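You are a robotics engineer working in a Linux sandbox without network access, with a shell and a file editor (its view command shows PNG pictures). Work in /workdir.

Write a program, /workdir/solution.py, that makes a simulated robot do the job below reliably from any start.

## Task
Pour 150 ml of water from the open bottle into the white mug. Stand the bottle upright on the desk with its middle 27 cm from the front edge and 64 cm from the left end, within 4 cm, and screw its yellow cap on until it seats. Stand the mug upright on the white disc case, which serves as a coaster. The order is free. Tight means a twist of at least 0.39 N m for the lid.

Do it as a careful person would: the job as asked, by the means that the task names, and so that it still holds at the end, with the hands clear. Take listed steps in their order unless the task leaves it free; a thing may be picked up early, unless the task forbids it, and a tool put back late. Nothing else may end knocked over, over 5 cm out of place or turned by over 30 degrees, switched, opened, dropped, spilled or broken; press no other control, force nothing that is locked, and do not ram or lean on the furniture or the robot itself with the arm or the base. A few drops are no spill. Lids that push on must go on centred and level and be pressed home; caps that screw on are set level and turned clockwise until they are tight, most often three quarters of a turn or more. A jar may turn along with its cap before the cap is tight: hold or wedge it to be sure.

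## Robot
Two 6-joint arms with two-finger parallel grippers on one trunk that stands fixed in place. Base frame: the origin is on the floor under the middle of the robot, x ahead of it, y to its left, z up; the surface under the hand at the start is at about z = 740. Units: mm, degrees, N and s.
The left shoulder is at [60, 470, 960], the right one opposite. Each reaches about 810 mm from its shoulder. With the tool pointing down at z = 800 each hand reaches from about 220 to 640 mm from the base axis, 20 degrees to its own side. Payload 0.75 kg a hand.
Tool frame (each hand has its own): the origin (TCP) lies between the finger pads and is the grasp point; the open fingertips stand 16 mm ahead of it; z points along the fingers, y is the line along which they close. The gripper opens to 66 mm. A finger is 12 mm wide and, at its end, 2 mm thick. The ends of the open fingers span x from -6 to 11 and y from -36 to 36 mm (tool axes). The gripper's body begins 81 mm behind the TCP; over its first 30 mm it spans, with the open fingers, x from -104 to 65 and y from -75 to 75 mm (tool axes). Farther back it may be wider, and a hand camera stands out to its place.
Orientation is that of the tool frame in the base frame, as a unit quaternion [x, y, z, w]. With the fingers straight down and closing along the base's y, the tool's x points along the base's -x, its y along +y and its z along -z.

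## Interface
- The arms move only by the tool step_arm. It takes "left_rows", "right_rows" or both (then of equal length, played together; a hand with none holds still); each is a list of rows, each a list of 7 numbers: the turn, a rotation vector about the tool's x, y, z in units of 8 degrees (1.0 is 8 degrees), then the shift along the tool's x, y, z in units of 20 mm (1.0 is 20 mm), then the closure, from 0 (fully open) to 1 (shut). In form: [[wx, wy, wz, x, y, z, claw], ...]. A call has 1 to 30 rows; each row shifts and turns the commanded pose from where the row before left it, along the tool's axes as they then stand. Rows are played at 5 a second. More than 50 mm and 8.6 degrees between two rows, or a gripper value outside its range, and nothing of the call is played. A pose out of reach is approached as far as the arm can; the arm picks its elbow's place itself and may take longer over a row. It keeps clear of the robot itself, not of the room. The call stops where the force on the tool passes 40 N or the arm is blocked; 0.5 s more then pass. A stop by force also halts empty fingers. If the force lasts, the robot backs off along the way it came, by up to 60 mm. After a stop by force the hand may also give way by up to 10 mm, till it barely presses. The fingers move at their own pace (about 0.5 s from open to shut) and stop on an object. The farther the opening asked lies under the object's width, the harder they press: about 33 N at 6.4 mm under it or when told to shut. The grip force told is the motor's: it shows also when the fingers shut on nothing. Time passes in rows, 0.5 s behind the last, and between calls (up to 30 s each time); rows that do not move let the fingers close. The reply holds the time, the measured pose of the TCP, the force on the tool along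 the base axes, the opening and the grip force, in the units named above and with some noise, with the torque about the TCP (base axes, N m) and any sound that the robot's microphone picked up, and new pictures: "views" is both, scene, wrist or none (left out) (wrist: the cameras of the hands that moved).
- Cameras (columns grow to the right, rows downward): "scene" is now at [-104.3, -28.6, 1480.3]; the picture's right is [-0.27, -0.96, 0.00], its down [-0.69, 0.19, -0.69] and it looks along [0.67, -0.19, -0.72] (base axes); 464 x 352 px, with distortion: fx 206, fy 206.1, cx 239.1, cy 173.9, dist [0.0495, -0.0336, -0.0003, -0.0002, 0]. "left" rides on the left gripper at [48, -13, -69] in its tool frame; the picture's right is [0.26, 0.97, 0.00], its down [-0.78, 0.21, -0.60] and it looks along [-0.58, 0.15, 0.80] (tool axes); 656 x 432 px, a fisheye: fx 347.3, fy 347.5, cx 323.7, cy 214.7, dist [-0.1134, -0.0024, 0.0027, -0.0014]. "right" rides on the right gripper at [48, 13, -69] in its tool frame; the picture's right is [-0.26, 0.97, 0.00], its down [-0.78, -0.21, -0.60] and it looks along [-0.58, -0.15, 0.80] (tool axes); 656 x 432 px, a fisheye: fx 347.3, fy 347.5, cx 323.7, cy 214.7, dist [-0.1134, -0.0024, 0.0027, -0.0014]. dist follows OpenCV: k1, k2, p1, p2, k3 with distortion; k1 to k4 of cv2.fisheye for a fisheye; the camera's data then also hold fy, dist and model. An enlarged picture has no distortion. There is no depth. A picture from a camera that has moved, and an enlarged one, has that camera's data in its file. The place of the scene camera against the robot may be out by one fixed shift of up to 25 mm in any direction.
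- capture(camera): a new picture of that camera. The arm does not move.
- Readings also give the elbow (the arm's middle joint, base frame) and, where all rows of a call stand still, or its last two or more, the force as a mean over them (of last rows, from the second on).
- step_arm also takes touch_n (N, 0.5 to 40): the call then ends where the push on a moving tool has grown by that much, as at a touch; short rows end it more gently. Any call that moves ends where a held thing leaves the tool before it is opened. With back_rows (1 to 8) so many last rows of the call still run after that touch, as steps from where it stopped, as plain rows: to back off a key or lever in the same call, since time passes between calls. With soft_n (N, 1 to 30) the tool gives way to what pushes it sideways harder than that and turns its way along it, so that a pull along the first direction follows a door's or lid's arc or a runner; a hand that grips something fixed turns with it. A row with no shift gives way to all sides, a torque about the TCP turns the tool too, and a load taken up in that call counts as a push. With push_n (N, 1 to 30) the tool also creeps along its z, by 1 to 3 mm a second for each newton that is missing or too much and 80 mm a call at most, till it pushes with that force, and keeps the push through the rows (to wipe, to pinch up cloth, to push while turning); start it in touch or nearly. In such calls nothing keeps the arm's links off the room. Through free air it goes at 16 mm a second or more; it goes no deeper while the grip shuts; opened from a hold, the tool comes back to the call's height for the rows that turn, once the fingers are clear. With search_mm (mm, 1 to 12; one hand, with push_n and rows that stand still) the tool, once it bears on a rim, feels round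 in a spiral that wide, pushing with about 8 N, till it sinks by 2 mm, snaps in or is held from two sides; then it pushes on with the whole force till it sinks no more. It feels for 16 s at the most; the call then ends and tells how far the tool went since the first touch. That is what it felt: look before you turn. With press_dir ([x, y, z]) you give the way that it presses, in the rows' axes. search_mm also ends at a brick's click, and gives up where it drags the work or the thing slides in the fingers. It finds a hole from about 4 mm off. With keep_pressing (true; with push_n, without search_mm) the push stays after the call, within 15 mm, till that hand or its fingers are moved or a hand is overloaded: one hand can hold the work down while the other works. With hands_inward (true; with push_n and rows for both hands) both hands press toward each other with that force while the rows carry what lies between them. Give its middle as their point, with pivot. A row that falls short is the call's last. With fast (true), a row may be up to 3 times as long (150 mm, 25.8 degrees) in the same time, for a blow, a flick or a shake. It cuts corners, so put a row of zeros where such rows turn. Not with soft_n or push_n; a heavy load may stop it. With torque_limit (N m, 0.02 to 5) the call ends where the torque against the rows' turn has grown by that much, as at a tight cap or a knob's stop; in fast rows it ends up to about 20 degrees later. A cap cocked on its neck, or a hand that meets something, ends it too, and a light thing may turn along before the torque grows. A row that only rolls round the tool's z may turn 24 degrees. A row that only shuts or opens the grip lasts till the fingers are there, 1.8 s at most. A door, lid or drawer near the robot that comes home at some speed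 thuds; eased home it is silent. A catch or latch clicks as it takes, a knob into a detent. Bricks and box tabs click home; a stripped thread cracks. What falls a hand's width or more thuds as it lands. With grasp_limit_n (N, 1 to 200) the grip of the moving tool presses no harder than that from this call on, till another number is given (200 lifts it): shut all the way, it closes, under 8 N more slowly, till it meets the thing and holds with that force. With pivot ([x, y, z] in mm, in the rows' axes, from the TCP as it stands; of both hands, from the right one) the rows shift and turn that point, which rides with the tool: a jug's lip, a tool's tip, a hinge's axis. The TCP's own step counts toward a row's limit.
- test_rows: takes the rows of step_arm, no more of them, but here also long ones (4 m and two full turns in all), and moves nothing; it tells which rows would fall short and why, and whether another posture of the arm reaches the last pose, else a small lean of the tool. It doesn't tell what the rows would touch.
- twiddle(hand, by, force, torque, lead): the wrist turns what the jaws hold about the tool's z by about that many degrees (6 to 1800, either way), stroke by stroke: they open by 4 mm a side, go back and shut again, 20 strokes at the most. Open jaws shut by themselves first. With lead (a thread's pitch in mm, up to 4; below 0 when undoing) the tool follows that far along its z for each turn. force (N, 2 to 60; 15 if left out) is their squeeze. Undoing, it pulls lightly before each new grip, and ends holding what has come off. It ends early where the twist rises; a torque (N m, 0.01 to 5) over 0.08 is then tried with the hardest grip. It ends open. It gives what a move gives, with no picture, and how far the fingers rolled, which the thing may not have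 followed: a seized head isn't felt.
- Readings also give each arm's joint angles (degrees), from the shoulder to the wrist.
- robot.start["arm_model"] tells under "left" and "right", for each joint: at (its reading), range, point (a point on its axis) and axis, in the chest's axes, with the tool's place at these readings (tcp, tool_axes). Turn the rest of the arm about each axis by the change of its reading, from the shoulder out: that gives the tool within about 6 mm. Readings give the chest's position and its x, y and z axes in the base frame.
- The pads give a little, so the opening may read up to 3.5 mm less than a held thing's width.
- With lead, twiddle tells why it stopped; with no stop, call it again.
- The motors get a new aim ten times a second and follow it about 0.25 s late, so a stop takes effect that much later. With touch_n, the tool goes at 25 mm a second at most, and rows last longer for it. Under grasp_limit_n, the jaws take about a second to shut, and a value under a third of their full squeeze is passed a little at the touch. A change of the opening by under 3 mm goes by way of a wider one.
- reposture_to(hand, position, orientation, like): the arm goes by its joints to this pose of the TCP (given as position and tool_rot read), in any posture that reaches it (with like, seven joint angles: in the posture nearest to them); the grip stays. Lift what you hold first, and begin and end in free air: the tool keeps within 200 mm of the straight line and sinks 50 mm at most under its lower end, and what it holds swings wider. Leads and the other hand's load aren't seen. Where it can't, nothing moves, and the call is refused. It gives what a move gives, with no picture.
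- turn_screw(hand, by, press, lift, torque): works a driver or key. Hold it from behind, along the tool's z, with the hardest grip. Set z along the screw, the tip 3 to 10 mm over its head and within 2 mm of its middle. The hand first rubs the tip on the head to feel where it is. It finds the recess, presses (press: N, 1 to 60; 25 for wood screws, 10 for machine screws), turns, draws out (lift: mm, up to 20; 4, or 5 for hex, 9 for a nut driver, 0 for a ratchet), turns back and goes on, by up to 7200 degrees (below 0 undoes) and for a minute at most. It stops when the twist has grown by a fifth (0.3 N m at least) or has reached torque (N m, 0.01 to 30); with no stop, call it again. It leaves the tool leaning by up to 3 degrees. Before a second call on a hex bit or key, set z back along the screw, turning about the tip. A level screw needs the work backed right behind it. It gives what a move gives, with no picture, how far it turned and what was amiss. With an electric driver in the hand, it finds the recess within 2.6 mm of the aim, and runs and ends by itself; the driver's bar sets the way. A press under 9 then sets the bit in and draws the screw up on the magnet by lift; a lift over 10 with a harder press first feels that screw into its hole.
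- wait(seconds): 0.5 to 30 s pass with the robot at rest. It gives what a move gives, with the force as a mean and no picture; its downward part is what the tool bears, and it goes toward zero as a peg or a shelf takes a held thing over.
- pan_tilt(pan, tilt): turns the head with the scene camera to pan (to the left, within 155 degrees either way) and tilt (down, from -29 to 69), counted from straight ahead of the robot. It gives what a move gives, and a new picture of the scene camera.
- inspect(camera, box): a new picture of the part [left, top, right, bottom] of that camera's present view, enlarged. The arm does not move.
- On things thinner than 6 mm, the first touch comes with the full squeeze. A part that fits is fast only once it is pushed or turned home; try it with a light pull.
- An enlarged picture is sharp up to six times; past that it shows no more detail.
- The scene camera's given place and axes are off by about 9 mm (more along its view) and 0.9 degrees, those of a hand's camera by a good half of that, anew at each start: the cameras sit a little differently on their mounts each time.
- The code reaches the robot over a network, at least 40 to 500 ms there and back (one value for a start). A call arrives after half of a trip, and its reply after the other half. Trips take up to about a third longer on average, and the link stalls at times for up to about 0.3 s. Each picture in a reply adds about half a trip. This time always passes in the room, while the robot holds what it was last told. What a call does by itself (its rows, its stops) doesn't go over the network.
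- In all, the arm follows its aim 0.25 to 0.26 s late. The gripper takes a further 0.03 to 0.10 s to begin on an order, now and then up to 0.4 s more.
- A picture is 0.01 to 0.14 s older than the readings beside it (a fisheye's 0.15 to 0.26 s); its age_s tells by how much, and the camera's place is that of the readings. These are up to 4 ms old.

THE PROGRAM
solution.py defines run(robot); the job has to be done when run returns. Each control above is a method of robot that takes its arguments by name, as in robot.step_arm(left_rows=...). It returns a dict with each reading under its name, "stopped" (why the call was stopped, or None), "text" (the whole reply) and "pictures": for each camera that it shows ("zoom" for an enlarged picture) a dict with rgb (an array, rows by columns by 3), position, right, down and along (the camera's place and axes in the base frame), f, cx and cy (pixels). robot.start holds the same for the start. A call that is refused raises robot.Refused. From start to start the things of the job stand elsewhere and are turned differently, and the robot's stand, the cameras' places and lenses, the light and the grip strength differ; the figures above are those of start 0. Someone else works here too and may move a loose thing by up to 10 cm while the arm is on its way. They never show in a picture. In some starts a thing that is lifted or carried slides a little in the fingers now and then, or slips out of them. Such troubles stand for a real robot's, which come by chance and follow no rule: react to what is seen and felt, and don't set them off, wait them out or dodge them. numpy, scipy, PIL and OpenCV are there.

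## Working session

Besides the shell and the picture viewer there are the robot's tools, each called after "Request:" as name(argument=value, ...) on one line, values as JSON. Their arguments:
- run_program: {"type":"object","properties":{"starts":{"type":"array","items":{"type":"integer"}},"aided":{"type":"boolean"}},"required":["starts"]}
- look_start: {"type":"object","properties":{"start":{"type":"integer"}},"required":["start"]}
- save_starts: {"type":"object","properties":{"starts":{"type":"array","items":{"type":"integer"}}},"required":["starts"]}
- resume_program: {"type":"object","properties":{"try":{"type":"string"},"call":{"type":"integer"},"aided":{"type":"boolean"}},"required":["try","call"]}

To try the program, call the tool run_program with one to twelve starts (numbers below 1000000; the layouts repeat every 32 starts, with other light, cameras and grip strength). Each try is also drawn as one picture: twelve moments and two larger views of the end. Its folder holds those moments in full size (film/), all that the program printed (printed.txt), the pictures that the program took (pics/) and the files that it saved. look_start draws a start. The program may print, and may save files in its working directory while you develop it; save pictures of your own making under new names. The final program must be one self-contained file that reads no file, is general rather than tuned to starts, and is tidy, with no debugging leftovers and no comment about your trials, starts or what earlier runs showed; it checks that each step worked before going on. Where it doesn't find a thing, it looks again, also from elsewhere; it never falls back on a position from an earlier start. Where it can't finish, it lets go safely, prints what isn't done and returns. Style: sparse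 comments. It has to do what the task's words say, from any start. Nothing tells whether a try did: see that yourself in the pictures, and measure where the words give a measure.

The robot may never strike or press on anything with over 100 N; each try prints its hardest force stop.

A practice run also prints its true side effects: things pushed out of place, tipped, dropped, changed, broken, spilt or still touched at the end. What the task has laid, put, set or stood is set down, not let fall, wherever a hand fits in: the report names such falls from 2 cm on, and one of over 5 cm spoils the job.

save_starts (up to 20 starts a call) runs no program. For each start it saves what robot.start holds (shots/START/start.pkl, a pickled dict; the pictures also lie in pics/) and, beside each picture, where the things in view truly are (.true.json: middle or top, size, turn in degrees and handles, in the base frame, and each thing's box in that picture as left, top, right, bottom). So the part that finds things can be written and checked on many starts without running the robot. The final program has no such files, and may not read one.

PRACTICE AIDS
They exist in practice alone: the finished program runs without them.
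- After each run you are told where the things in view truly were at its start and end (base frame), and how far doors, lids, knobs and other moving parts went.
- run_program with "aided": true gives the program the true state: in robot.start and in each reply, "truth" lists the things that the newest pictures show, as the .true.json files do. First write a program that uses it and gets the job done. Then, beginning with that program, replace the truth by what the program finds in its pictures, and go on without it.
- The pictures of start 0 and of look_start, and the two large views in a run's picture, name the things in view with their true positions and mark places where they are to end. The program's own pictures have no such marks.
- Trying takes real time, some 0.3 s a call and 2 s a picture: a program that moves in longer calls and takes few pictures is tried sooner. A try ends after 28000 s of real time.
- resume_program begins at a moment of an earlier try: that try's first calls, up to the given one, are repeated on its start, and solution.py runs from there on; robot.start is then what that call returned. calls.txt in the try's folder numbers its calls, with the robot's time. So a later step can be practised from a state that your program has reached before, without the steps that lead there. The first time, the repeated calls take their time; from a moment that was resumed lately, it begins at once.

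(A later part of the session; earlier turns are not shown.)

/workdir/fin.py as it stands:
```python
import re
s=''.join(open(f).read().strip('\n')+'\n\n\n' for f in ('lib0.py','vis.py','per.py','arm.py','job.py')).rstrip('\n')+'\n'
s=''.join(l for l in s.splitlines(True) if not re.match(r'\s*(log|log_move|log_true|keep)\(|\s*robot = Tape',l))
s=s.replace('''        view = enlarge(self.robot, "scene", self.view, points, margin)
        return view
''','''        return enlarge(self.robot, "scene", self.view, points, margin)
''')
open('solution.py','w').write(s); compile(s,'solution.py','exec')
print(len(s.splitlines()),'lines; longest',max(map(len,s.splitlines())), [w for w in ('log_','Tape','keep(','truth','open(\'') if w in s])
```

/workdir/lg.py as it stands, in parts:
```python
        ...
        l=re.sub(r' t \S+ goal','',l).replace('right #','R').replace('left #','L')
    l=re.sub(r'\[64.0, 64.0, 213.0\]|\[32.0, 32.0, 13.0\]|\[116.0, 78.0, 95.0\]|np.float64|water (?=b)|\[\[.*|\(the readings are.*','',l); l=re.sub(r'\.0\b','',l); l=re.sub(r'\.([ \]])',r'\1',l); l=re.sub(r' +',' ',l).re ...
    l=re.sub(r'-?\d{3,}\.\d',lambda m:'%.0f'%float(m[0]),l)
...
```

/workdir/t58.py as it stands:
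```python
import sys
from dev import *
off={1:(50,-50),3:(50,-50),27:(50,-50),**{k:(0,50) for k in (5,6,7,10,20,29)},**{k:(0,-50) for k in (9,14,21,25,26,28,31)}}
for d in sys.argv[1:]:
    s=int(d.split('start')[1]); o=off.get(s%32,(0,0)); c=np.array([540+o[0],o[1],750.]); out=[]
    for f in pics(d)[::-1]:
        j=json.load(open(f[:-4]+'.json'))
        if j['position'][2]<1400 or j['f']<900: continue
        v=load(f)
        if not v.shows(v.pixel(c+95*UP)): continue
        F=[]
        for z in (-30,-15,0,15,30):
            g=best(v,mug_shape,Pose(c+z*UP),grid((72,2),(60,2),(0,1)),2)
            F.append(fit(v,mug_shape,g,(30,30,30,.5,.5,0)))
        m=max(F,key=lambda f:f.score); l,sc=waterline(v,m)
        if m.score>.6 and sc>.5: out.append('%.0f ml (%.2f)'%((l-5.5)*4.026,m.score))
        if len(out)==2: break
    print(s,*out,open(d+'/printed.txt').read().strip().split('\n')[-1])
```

```bash
cd /workdir; for d in 060 061; do echo == $d; sed -n '1,/===== pour/p' runs/${d}_start315/log.txt | grep "^pinch\|^place\|MISSED\|JOLT\|spot disc\|see mug\|TRUE sealed\|^desk" | sed 's/np.float64//g' | cut -c1-150 | head -90; done
```

```text
== 060
desk 757.01 goal [ 459.8 -167.9  757. ] from cap [86.  72.7  0. ]
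   spot disc case [617.2 -61.6 753. ] 0.98
place [ 459.8 -197.9  757. ] [  0. -30.   0.]
   spot disc case [616.8 -61.5 753.4] 0.96
   see mug [574.7  53.  742.1] [1.5 2.1] 0.67 in tool [-68.2  -5.7 123. ]
   spot disc case [616.6 -61.6 753.3] 0.98
pinch ('left', (8.0), (3.0), (-39.0), (-53.0), (-1.0), (37.0))
   see mug [571.5  59.  743.7] [ 3.6 -0. ] 0.54 in tool [30.8 36.3 22.6]
   TRUE sealed white disc case [600.0, -73.0, 745.0] [142.0, 125.0, 10.0] -89.0 0 [740.0, 750.0]
   spot disc case [616.6 -61.7 753.5] 0.81
   see mug [473.2 -73.  743.7] [ 0.1 -0.1] 0.69 in tool [-75.8 -11.9 113.3]
   spot disc case [616.8 -61.7 752.8] 0.6
pinch ('right', (3.0), (3.0), (24.0), (36.0), (1.0), (30.0))
   see mug [490.6 -59.5 737.8] [-3.2 -1.9] 0.19 in tool [ 15.7 -27.8  43.8]
MISSED the right hand's camera lost sight of the mug
   spot disc case [617.9 -61.6 752.6] 0.82
   see mug [440.8 -34.1 742. ] [-1.1  0.1] 0.59 in tool [-72.3  -2.  120.5]
   spot disc case [615.8 -61.8 754.4] 0.5
   spot disc case [717.2  -0.8 757.9] 0.12
   spot disc case [642.9  26.7 758.2] 0.07
   spot disc case [492.8  -5.6 768.8] 0.13
   spot disc case [707.7   5.9 757.6] 0.1
   spot disc case [580.   14.9 755.6] 0.09
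pinch ('right', (0.0), (3.0), (49.0), (51.0), (1.0), (30.0))
   see mug [434.7 -29.8 742.9] [ 0.1 -1.3] 0.59 in tool [ 26.2 -28.7  30.4]
   TRUE sealed white disc case [601.0, -75.0, 745.0] [142.0, 125.0, 10.0] -89.0 0 [740.0, 750.0]
   spot disc case [617.1 -63.6 753.1] 0.83
== 061
desk 746.37 goal [ 464.1 -160.8  746.4] from cap [83.5 83.2  0. ]
   spot disc case [623.1 -51.7 748.4] 0.53
   spot disc case [485.9 -59.9 744. ] 0.15
   spot disc case [482.4 -41.6 747.5] 0.14
   spot disc case [487.6 -82.2 746.5] 0.09
   spot disc case [ 400.2 -297.5  749.6] 0.1
place [ 484.1 -180.8  746.4] [ 20. -20.   0.]
   spot disc case [625.6 -51.8 746. ] 0.55
   spot disc case [481.6 -58.6 748.4] 0.16
   spot disc case [484.2 -39.2 745.4] 0.14
   spot disc case [472.2 -75.5 749.8] 0.15
   spot disc case [ 396.7 -298.7  750.2] 0.07
   see mug [536.5  35.8 748.1] [-0.9 11.7] 0.51 in tool [-76.7   9.9 124.5]
   spot disc case [624.1 -51.3 747.5] 0.52
   spot disc case [609.7 -42.2 754. ] 0.65
MISSED the disc case has been moved
   spot disc case [625.7 -51.7 746. ] 0.54
   spot disc case [484.1 -58.5 745.8] 0.16
   spot disc case [487.6 -40.4 741.5] 0.14
   spot disc case [485.6 -81.6 744.6] 0.12
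   spot disc case [ 398.1 -299.6  748.7] 0.06
   see mug [537.   35.9 747.9] [-1.  11.6] 0.51 in tool [-74.1   4.6 131.8]
   spot disc case [626.4 -52.  744.9] 0.54
   spot disc case [610.1 -42.1 753.4] 0.65
MISSED the disc case has been moved
   spot disc case [626.6 -51.7 744.6] 0.52
   spot disc case [483.7 -58.5 746.2] 0.16
   spot disc case [486.3 -41.6 753.3] 0.14
   spot disc case [486.2 -81.7 743.9] 0.13
   spot disc case [ 399.3 -300.5  743.3] 0.07
   see mug [536.3  35.5 748.7] [-0.9 11.7] 0.56 in tool [-75.2   2.9 132.5]
   spot disc case [630.  -52.5 740.7] 0.54
   spot disc case [609.6 -42.  754. ] 0.66
pinch None
MISSED the right hand has no way to the mug
   spot disc case [624.5 -51.8 746.8] 0.53
   spot disc case [474.1 -50.5 747.3] 0.16
   spot disc case [491.3 -58.9 748. ] 0.14
   spot disc case [475.  -30.2 745.7] 0.12
   spot disc case [486.5 -81.5 748. ] 0.11
place [ 484.1 -180.8  746.4] [ 20. -20.   0.]
   spot disc case [625.9 -51.6 745.7] 0.55
   spot disc case [485.9 -58.4 743.7] 0.15
   spot disc case [484.3 -43.4 745.2] 0.15
   spot disc case [484.4 -82.9 747.9] 0.11
   spot disc case [ 402.1 -302.8  739.6] 0.06
   see mug [535.5  34.6 749.3] [-0.9 12. ] 0.5 in tool [-76.1   6.7 124.2]
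   spot disc case [624.9 -51.5 746.4] 0.5
   spot disc case [609.9 -41.9 753.8] 0.63
MISSED the disc case has been moved
   spot disc case [625.  -51.5 746.4] 0.54
   spot disc case [482.9 -58.8 746.9] 0.16
   spot disc case [485.7 -42.6 743.8] 0.12
   spot disc case [485.  -80.1 745.3] 0.12
   spot disc case [612.8 -68.9 748.6] 0.19
   see mug [536.   35.5 748.7] [-0.8 11.7] 0.56 in tool [-74.8   3.5 131.8]
   spot disc case [636.2 -53.7 733.5] 0.57
pinch ('right', (4.0), (5.0), (47.0), (22.0), (1.0), (44.0))
   see mug [529.   38.5 750.2] [ 0.8 10.6] 0.55 in tool [ 31.3 -18.4  30.4]
JOLT
MISSED the right arm stopped: stopped in row 3 (right hand): the force on the tool passed its limit at 40 N (the readings are from after the stop); th
   spot disc case [613.2 -47.8 754. ] 0.82
   see mug [541.4  50.6 745.7] [0.9 2.2] 0.6 in tool [-60.9 -18.4 122.5]
   spot disc case [616.  -47.7 751.3] 0.84
pinch ('left', (17.0), (6.0), (-61.0), (-53.0), (1.0), (44.0))
   see mug [542.8  55.1 747.2] [2.2 1.8] 0.63 in tool [ 37.9 -24.7  23.9]
   TRUE sealed white disc case [602.0, -67.0, 745.0] [142.0, 125.0, 10.0] -88.0 0 [740.0, 750.0]
   spot disc case [615.7 -52.2 755.2] 0.39
   spot disc case [618.1 -56.1 753. ] 0.82
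place [ 334.1 -160.8  746.4] [-130.    0.    0.]
MISSED the bottle has slid in the fingers
   spot disc case [618.4 -56.1 752.5] 0.79
place [ 334.1 -160.8  746.4] [-130.    0.    0.]
   spot disc case [618.5 -56.1 752.5] 0.79
   see mug [465.9 -68.5 741.8] [0.2 0.8] 0.72 in tool [-58.  -12.2 120. ]
   spot disc case [618.8 -56.  752.5] 0.82
pinch ('right', (19.0), (6.0), (75.0), (36.0), (-1.0), (44.0))
   see mug [463.1 -65.4 742.2] [-0.1  0.4] 0.55 in tool [36.6 33.3 31.6]
   TRUE sealed white disc case [603.0, -64.0, 745.0] [142.0, 125.0, 10.0] -89.0 0 [740.0, 750.0]
   spot disc case [619.2 -53.  753.1] 0.78
```

```bash
cd /workdir && python3 fin.py && cp solution.py old/solution_062.py && mkdir -p old/v062 && cp lib0.py vis.py per.py arm.py job.py old/v062/ && diff old/solution_054.py solution.py | grep "^>" | cut -c1-140 | head -80; python3 -m pyflakes solution.py 2>&1 | head
```

```text
1382 lines; longest 133 []
>     def trim(self, within, touch=np.inf):
>             if self.push > touch or np.linalg.norm(d * [1, 1, 0.5]) < within and np.linalg.norm(w) < 0.5 + 0.4 * within:
> STEADY_LEAN, RELAY = 44, 135.0
> Pinch = namedtuple("Pinch", "arm room cost first last side lean end poses")
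> 
> 
> def steady(ways):
>     """Whether one of these will do without a lean so great that the mug swings in the pinch."""
>     return any(way.lean <= STEADY_LEAN and way.room > 0 for way in ways)
>     def landing(self, short=0):
>         return self.at[COASTER](CASE[2] * UP) - short * along(0)
> 
>     def pinches(self, end, start=None):
>         """The ways to carry the mug there by its wall, leaving the bottle aside; the easiest first."""
>         ways, start = [], self.at[MUG].p if start is None else start
>             mug, seat = Pose(start + arm.bias), Pose(end + arm.bias)
>                     ways.append(Pinch(arm, room, (lean / 20) ** 2 + (abs(a) + abs(b)) / 25, first, last, side, lean, end,
>         if steady(ways):
>             ways = [way for way in ways if way.lean <= STEADY_LEAN]
>         if not ways or apart(np.linspace(self.at[MUG].p, ways[0].end, 12), bottle).min() < 130:
>     def clear_way(self, short=0):
>         ways = self.pinches(self.landing(short))[:40] if COASTER in self.at else None
>         if COASTER not in self.at:
>         # Where no one hand reaches both places well, the mug changes hands in front of the case.
>         top, stop = self.landing(), self.landing(RELAY)
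>         if not steady(self.pinches(top)) and steady(self.pinches(stop)) and steady(self.pinches(top, stop)):
>             self.move_mug(RELAY)
>         self.move_mug()
>         check(self.mug_seated(), "the mug isn't on the middle of the case")
> 
>     def move_mug(self, short=0):
>         way = self.plan_pinch(self.pinches(self.landing(short)), self.at[BOTTLE].p)
>         if not way:
>             self.clear_way(short)
>             way = self.plan_pinch(self.pinches(self.landing(short)), self.at[BOTTLE].p, -3)
>         ways = [way for way in self.pinches(self.landing(short)) if way.arm is arm and abs(way.first - first) < 15]
>         way = self.plan_pinch(ways, self.at[BOTTLE].p, -3)
>         seat = mug.p + way.end - self.at[MUG].p - SWING * along(way.last)
>         arm.way_back, stages = [], arm.goal.toward(put.moved(18 * UP), int(apart(pick.p, put.p) / 28) + 1)
>         for stage, below in zip(stages, np.linspace(self.at[MUG].p, way.end, len(stages) + 1)[1:]):
>             # After a slide the mug goes down where it hangs, except over the case's edge, on which it would lean.
>             arm.way_back = (arm.way_back or [arm.goal]) if 45 < apart(below, self.at[COASTER].p) < 125 else []
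>     def watch_pour(self, guess, beside):
>         """How far the bottle's ring is from the guess, and the level in the mug, if it shows."""
>         mug = self.at[MUG]
>         bottle = best(view, bottle_shape, guess, grid((42, 1.5), (42, 1.5), (0, 1)), 1.5)
>             arm.check_load()
>             off, level = self.watch_pour(hold.bottle().moved(drift), beside)
>             drift = drift + off
>             if np.linalg.norm(off) > 7:
>         # A fingertip that bears on the desk sticks there, so the hand then takes hold a little higher.
>         touch = 9.5 if kind is CAP else np.inf
>         for above in (1, 3.5, 6):
>             arm.go(top_hold(thing(kind.high * UP), thing.up, heading, above), speed=3, rest=2)
>             arm.trim(1.5, touch)
>             if arm.push <= touch:
>                 break
python3.13: No module named pyflakes
```

Request:
run_program(starts=[347,321,323,344,300,301,302,303,304,305,306,379])

```text
start 347: the program ran to its end; ended at 759 s after 465 calls; force stops 0; side effects: none; picture: runs/062_start347/film.png
truly, at the start (base frame, mm): water bottle middle [461.0, -87.0, 846.0], turned -56.0 degrees; mug middle [475.0, 37.0, 787.0], turned -90.0 degrees; left desk end top [515.0, -155.0, 740.0], turned -90.0 degrees; sealed white disc case middle [590.0, -50.0, 745.0], turned -90.0 degrees; lid middle [360.0, -250.0, 746.0], turned -90.0 degrees; sponge middle [638.0, -260.0, 756.0]
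truly, at the end (base frame, mm): water bottle middle [439.0, -173.0, 846.0], turned -114.0 degrees; mug middle [586.0, -54.0, 798.0], turned -128.0 degrees; left desk end top [515.0, -155.0, 740.0], turned -90.0 degrees; sealed white disc case middle [592.0, -48.0, 745.0], turned -90.0 degrees; lid middle [439.0, -173.0, 950.0], turned -21.0 degrees; keyboard middle [515.0, -500.0, 753.0], turned -88.0 degrees; sponge middle [638.0, -260.0, 756.0]; microfibre cloth middle [651.0, 279.0, 743.0], its own corners [[474.0, 437.0, 743.0], [495.0, 114.0, 744.0], [817.0, 128.0, 743.0], [797.0, 450.0, 745.0]], 100% lying open; black headphones middle [734.0, -400.0, 783.0], turned -90.0 degrees; snack bar middle [765.0, -272.0, 750.0], turned -6.0 degrees; spare mains plug middle [849.0, -441.0, 748.0], turned 8.0 degrees
close_bottle: the bottle has slid in the fingers
stand_bottle: the bottle has slid in the fingers
Done, with about 144 ml in the mug.

start 321: the program ran to its end; ended at 552 s after 374 calls; force stops 0; side effects: none; picture: runs/062_start321/film.png
truly, at the start (base frame, mm): water bottle middle [455.0, -94.0, 846.0], turned -3.0 degrees; mug middle [452.0, 26.0, 787.0], turned 88.0 degrees; left desk end top [515.0, -155.0, 740.0], turned -90.0 degrees; sealed white disc case middle [590.0, -50.0, 745.0], turned -90.0 degrees; lid middle [360.0, -250.0, 746.0], turned -90.0 degrees
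truly, at the end (base frame, mm): water bottle middle [443.0, -173.0, 846.0], turned -45.0 degrees; mug middle [602.0, -32.0, 798.0], turned 80.0 degrees; left desk end top [515.0, -155.0, 740.0], turned -90.0 degrees; sealed white disc case middle [589.0, -53.0, 745.0], turned -90.0 degrees; lid middle [443.0, -173.0, 950.0], turned 37.0 degrees; microfibre cloth middle [651.0, 279.0, 743.0], its own corners [[474.0, 437.0, 743.0], [495.0, 114.0, 744.0], [817.0, 128.0, 743.0], [797.0, 450.0, 745.0]], 100% lying open; keyboard middle [515.0, -500.0, 753.0], turned -88.0 degrees
Done, with about 150 ml in the mug.

start 323: the program ran to its end; ended at 570 s after 381 calls; force stops 0; side effects: none; picture: runs/062_start323/film.png
truly, at the start (base frame, mm): water bottle middle [548.0, -182.0, 846.0], turned 15.0 degrees; mug middle [444.0, 21.0, 787.0], turned 166.0 degrees; left desk end top [515.0, -155.0, 740.0], turned -90.0 degrees; sealed white disc case middle [590.0, -50.0, 745.0], turned -90.0 degrees; lid middle [360.0, -250.0, 746.0], turned -90.0 degrees; keyboard middle [515.0, -500.0, 753.0], turned -88.0 degrees; sponge middle [638.0, -260.0, 756.0]
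truly, at the end (base frame, mm): water bottle middle [440.0, -176.0, 846.0], turned 17.0 degrees; mug middle [588.0, -42.0, 798.0], turned -141.0 degrees; left desk end top [515.0, -155.0, 740.0], turned -90.0 degrees; sealed white disc case middle [592.0, -49.0, 745.0], turned -90.0 degrees; lid middle [440.0, -176.0, 950.0], turned 28.0 degrees; microfibre cloth middle [651.0, 279.0, 743.0], its own corners [[474.0, 437.0, 743.0], [495.0, 114.0, 744.0], [817.0, 128.0, 743.0], [797.0, 450.0, 745.0]], 100% lying open; keyboard middle [515.0, -500.0, 753.0], turned -88.0 degrees
pour: the bottle has slid in the fingers
Done, with about 152 ml in the mug.

start 344: the program ran to its end; ended at 647 s after 425 calls; force stops 0; side effects: none; picture: runs/062_start344/film.png
truly, at the start (base frame, mm): water bottle middle [415.0, -47.0, 846.0], turned 134.0 degrees; mug middle [425.0, 87.0, 787.0], turned -90.0 degrees; left desk end top [465.0, -105.0, 740.0], turned -90.0 degrees; sealed white disc case middle [540.0, 0.0, 745.0], turned -90.0 degrees; lid middle [310.0, -200.0, 746.0], turned -90.0 degrees; sponge middle [588.0, -210.0, 756.0]
truly, at the end (base frame, mm): water bottle middle [400.0, -125.0, 846.0], turned 84.0 degrees; mug middle [559.0, -14.0, 798.0], turned -52.0 degrees; left desk end top [465.0, -105.0, 740.0], turned -90.0 degrees; sealed white disc case middle [537.0, 0.0, 745.0], turned -90.0 degrees; microfibre cloth middle [601.0, 329.0, 743.0], its own corners [[424.0, 487.0, 743.0], [445.0, 164.0, 744.0], [767.0, 178.0, 743.0], [747.0, 500.0, 745.0]], 100% lying open; keyboard middle [465.0, -450.0, 753.0], turned -88.0 degrees; lid middle [400.0, -125.0, 950.0], turned 85.0 degrees
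truly, parts that move: monitor turns from 0 (shut) to -8 (open) degrees: 0 at the start, 0 to 0 on the way, 0 at the end
pour: the bottle has slid in the fingers
Done, with about 147 ml in the mug.

start 300: the program ran to its end; ended at 555 s after 345 calls; force stops 0; side effects: none; picture: runs/062_start300/film.png
truly, at the start (base frame, mm): water bottle middle [404.0, -54.0, 846.0], turned -55.0 degrees; mug middle [381.0, 71.0, 787.0], turned -67.0 degrees; left desk end top [465.0, -105.0, 740.0], turned -90.0 degrees; sealed white disc case middle [540.0, 0.0, 745.0], turned -90.0 degrees; lid middle [310.0, -200.0, 746.0], turned -90.0 degrees
truly, at the end (base frame, mm): water bottle middle [384.0, -131.0, 846.0], turned -65.0 degrees; mug middle [539.0, -18.0, 798.0], turned -94.0 degrees; left desk end top [465.0, -105.0, 740.0], turned -90.0 degrees; sealed white disc case middle [539.0, 0.0, 745.0], turned -90.0 degrees; microfibre cloth middle [601.0, 329.0, 743.0], its own corners [[424.0, 487.0, 743.0], [445.0, 164.0, 744.0], [767.0, 178.0, 743.0], [747.0, 500.0, 745.0]], 100% lying open; keyboard middle [465.0, -450.0, 753.0], turned -88.0 degrees; lid middle [384.0, -131.0, 950.0], turned 49.0 degrees
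truly, parts that move: monitor turns from 0 (shut) to -8 (open) degrees: 0 at the start, 0 to 0 on the way, 0 at the end
Done, with about 147 ml in the mug.

start 301: the program ran to its end; ended at 666 s after 358 calls; force stops 0; side effects: none; picture: runs/062_start301/film.png
truly, at the start (base frame, mm): water bottle middle [420.0, -29.0, 846.0], turned 150.0 degrees; mug middle [404.0, 76.0, 787.0], turned -178.0 degrees; left desk end top [465.0, -105.0, 740.0], turned -90.0 degrees; sealed white disc case middle [540.0, 0.0, 745.0], turned -90.0 degrees; lid middle [310.0, -200.0, 746.0], turned -90.0 degrees; sponge middle [588.0, -210.0, 756.0]; keyboard middle [465.0, -450.0, 753.0], turned -88.0 degrees
truly, at the end (base frame, mm): water bottle middle [389.0, -127.0, 846.0], turned 133.0 degrees; mug middle [538.0, -15.0, 798.0], turned -103.0 degrees; left desk end top [465.0, -105.0, 740.0], turned -90.0 degrees; sealed white disc case middle [542.0, -2.0, 745.0], turned -90.0 degrees; microfibre cloth middle [601.0, 329.0, 743.0], its own corners [[424.0, 487.0, 743.0], [445.0, 164.0, 744.0], [767.0, 178.0, 743.0], [747.0, 500.0, 745.0]], 100% lying open; keyboard middle [465.0, -450.0, 753.0], turned -88.0 degrees; lid middle [389.0, -127.0, 950.0], turned 39.0 degrees
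truly, parts that move: monitor turns from 0 (shut) to -8 (open) degrees: 0 at the start, 0 to 0 on the way, 0 at the end
Done, with about 151 ml in the mug.

start 302: the program ran to its end; ended at 687 s after 357 calls; force stops 0; side effects: none; picture: runs/062_start302/film.png
truly, at the start (base frame, mm): water bottle middle [406.0, -84.0, 846.0], turned -22.0 degrees; mug middle [414.0, 33.0, 787.0], turned -95.0 degrees; left desk end top [465.0, -155.0, 740.0], turned -90.0 degrees; sealed white disc case middle [540.0, -50.0, 745.0], turned -90.0 degrees; lid middle [310.0, -250.0, 746.0], turned -90.0 degrees
truly, at the end (base frame, mm): water bottle middle [398.0, -169.0, 846.0], turned -24.0 degrees; mug middle [552.0, -51.0, 798.0], turned -12.0 degrees; left desk end top [465.0, -155.0, 740.0], turned -90.0 degrees; sealed white disc case middle [539.0, -50.0, 745.0], turned -90.0 degrees; lid middle [398.0, -169.0, 950.0], turned 43.0 degrees; microfibre cloth middle [601.0, 279.0, 743.0], its own corners [[424.0, 437.0, 743.0], [445.0, 114.0, 744.0], [767.0, 128.0, 743.0], [747.0, 450.0, 745.0]], 100% lying open; keyboard middle [465.0, -500.0, 753.0], turned -88.0 degrees; sponge middle [588.0, -260.0, 756.0]; black headphones middle [684.0, -400.0, 783.0], turned -90.0 degrees
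truly, parts that move: monitor turns from 0 (shut) to -8 (open) degrees: 0 at the start, 0 to 0 on the way, 0 at the end
Done, with about 147 ml in the mug.

start 303: the program ran to its end; ended at 513 s after 320 calls; force stops 0; side effects: none; picture: runs/062_start303/film.png
truly, at the start (base frame, mm): water bottle middle [448.0, -121.0, 846.0], turned 95.0 degrees; mug middle [366.0, 98.0, 787.0], turned 175.0 degrees; sealed white disc case middle [540.0, 0.0, 745.0], turned -90.0 degrees; lid middle [310.0, -200.0, 746.0], turned -90.0 degrees
truly, at the end (base frame, mm): water bottle middle [393.0, -109.0, 846.0], turned 111.0 degrees; mug middle [531.0, 0.0, 798.0], turned -108.0 degrees; left desk end top [465.0, -105.0, 740.0], turned -90.0 degrees; sealed white disc case middle [539.0, 7.0, 745.0], turned -89.0 degrees; microfibre cloth middle [601.0, 329.0, 743.0], its own corners [[424.0, 487.0, 743.0], [445.0, 164.0, 744.0], [767.0, 178.0, 743.0], [747.0, 500.0, 745.0]], 100% lying open; keyboard middle [465.0, -450.0, 753.0], turned -88.0 degrees; lid middle [393.0, -109.0, 950.0], turned 41.0 degrees
truly, parts that move: monitor turns from 0 (shut) to -8 (open) degrees: 0 at the start, 0 to 0 on the way, 0 at the end
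Done, with about 149 ml in the mug.

start 304: the program ran to its end; ended at 495 s after 312 calls; force stops 0; side effects: none; picture: runs/062_start304/film.png
truly, at the start (base frame, mm): water bottle middle [464.0, -158.0, 846.0], turned 46.0 degrees; mug middle [384.0, 104.0, 787.0], turned -17.0 degrees; left desk end top [465.0, -105.0, 740.0], turned -90.0 degrees; sealed white disc case middle [540.0, 0.0, 745.0], turned -90.0 degrees; lid middle [310.0, -200.0, 746.0], turned -90.0 degrees
truly, at the end (base frame, mm): water bottle middle [394.0, -136.0, 846.0], turned 63.0 degrees; mug middle [542.0, -20.0, 798.0], turned -48.0 degrees; left desk end top [465.0, -105.0, 740.0], turned -90.0 degrees; sealed white disc case middle [540.0, 1.0, 745.0], turned -90.0 degrees; microfibre cloth middle [601.0, 329.0, 743.0], its own corners [[424.0, 487.0, 743.0], [445.0, 164.0, 744.0], [767.0, 178.0, 743.0], [747.0, 500.0, 745.0]], 100% lying open; keyboard middle [465.0, -450.0, 753.0], turned -88.0 degrees; lid middle [394.0, -136.0, 950.0], turned 35.0 degrees
truly, parts that move: monitor turns from 0 (shut) to -8 (open) degrees: 0 at the start, 0 to 0 on the way, 0 at the end
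Done, with about 148 ml in the mug.

start 305: the program ran to its end; ended at 553 s after 333 calls; force stops 0; side effects: none; picture: runs/062_start305/film.png
truly, at the start (base frame, mm): water bottle middle [411.0, -39.0, 846.0], turned 111.0 degrees; mug middle [401.0, 102.0, 787.0], turned -2.0 degrees; left desk end top [465.0, -105.0, 740.0], turned -90.0 degrees; sealed white disc case middle [540.0, 0.0, 745.0], turned -90.0 degrees; lid middle [310.0, -200.0, 746.0], turned -90.0 degrees; sponge middle [588.0, -210.0, 756.0]
truly, at the end (base frame, mm): water bottle middle [397.0, -123.0, 846.0], turned 91.0 degrees; mug middle [550.0, -14.0, 798.0], turned -70.0 degrees; left desk end top [465.0, -105.0, 740.0], turned -90.0 degrees; sealed white disc case middle [539.0, 1.0, 745.0], turned -90.0 degrees; microfibre cloth middle [601.0, 329.0, 743.0], its own corners [[424.0, 487.0, 743.0], [445.0, 164.0, 744.0], [767.0, 178.0, 743.0], [747.0, 500.0, 745.0]], 100% lying open; keyboard middle [465.0, -450.0, 753.0], turned -88.0 degrees; lid middle [397.0, -123.0, 950.0], turned 47.0 degrees
truly, parts that move: monitor turns from 0 (shut) to -8 (open) degrees: 0 at the start, 0 to 0 on the way, 0 at the end
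Done, with about 151 ml in the mug.

start 306: the program ran to its end; ended at 571 s after 328 calls; force stops 0; side effects: none; picture: runs/062_start306/film.png
truly, at the start (base frame, mm): water bottle middle [430.0, -170.0, 846.0], turned -60.0 degrees; mug middle [393.0, 30.0, 787.0], turned 176.0 degrees; left desk end top [465.0, -105.0, 740.0], turned -90.0 degrees; sealed white disc case middle [540.0, 0.0, 745.0], turned -90.0 degrees; lid middle [310.0, -200.0, 746.0], turned -90.0 degrees; sponge middle [588.0, -210.0, 756.0]; keyboard middle [465.0, -450.0, 753.0], turned -88.0 degrees
truly, at the end (base frame, mm): water bottle middle [406.0, -115.0, 846.0], turned -32.0 degrees; mug middle [539.0, -4.0, 798.0], turned -143.0 degrees; left desk end top [465.0, -105.0, 740.0], turned -90.0 degrees; sealed white disc case middle [542.0, 1.0, 745.0], turned -90.0 degrees; microfibre cloth middle [601.0, 329.0, 743.0], its own corners [[424.0, 487.0, 743.0], [445.0, 164.0, 744.0], [767.0, 178.0, 743.0], [747.0, 500.0, 745.0]], 100% lying open; keyboard middle [465.0, -450.0, 753.0], turned -88.0 degrees; lid middle [406.0, -115.0, 950.0], turned 46.0 degrees
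truly, parts that move: monitor turns from 0 (shut) to -8 (open) degrees: 0 at the start, 0 to 0 on the way, 0 at the end; first amplifier level knob turns from 0 (shut) to 270 (open) degrees: 25 at the start, 25 to 25 on the way, 25 at the end
Done, with about 144 ml in the mug.

start 379: the program ran to its end; ended at 790 s after 379 calls; force stops 1, the hardest at 40 N; side effects: none; picture: runs/062_start379/film.png
truly, at the start (base frame, mm): water bottle middle [461.0, -87.0, 846.0], turned -56.0 degrees; mug middle [475.0, 37.0, 787.0], turned -90.0 degrees; left desk end top [515.0, -155.0, 740.0], turned -90.0 degrees; sealed white disc case middle [590.0, -50.0, 745.0], turned -90.0 degrees; lid middle [360.0, -250.0, 746.0], turned -90.0 degrees
truly, at the end (base frame, mm): water bottle middle [441.0, -178.0, 846.0], turned -79.0 degrees; mug middle [579.0, -59.0, 798.0], turned -135.0 degrees; left desk end top [515.0, -155.0, 740.0], turned -90.0 degrees; sealed white disc case middle [592.0, -48.0, 745.0], turned -90.0 degrees; lid middle [441.0, -178.0, 950.0], turned 35.0 degrees; microfibre cloth middle [651.0, 279.0, 743.0], its own corners [[474.0, 437.0, 743.0], [495.0, 114.0, 744.0], [817.0, 128.0, 743.0], [797.0, 450.0, 745.0]], 100% lying open; keyboard middle [515.0, -500.0, 753.0], turned -88.0 degrees
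Done, with about 144 ml in the mug.
```

```bash
cd /workdir; timeout 200 python3 t58.py runs/062_start* 2>&1 | tail -14
```

```text
300 147 ml (0.81) 147 ml (0.80) Done, with about 147 ml in the mug.
301 150 ml (0.89) 150 ml (0.89) Done, with about 151 ml in the mug.
302 148 ml (0.86) 148 ml (0.85) Done, with about 147 ml in the mug.
303 150 ml (0.90) 153 ml (0.86) Done, with about 149 ml in the mug.
304 148 ml (0.88) 147 ml (0.87) Done, with about 148 ml in the mug.
305 150 ml (0.90) 153 ml (0.81) Done, with about 151 ml in the mug.
306 144 ml (0.90) 144 ml (0.96) Done, with about 144 ml in the mug.
321 149 ml (0.92) 151 ml (0.95) Done, with about 150 ml in the mug.
323 153 ml (0.92) 144 ml (0.90) Done, with about 152 ml in the mug.
344 147 ml (0.83) 147 ml (0.82) Done, with about 147 ml in the mug.
347 146 ml (0.88) 142 ml (0.90) Done, with about 144 ml in the mug.
379 144 ml (0.87) 143 ml (0.87) Done, with about 144 ml in the mug.
```

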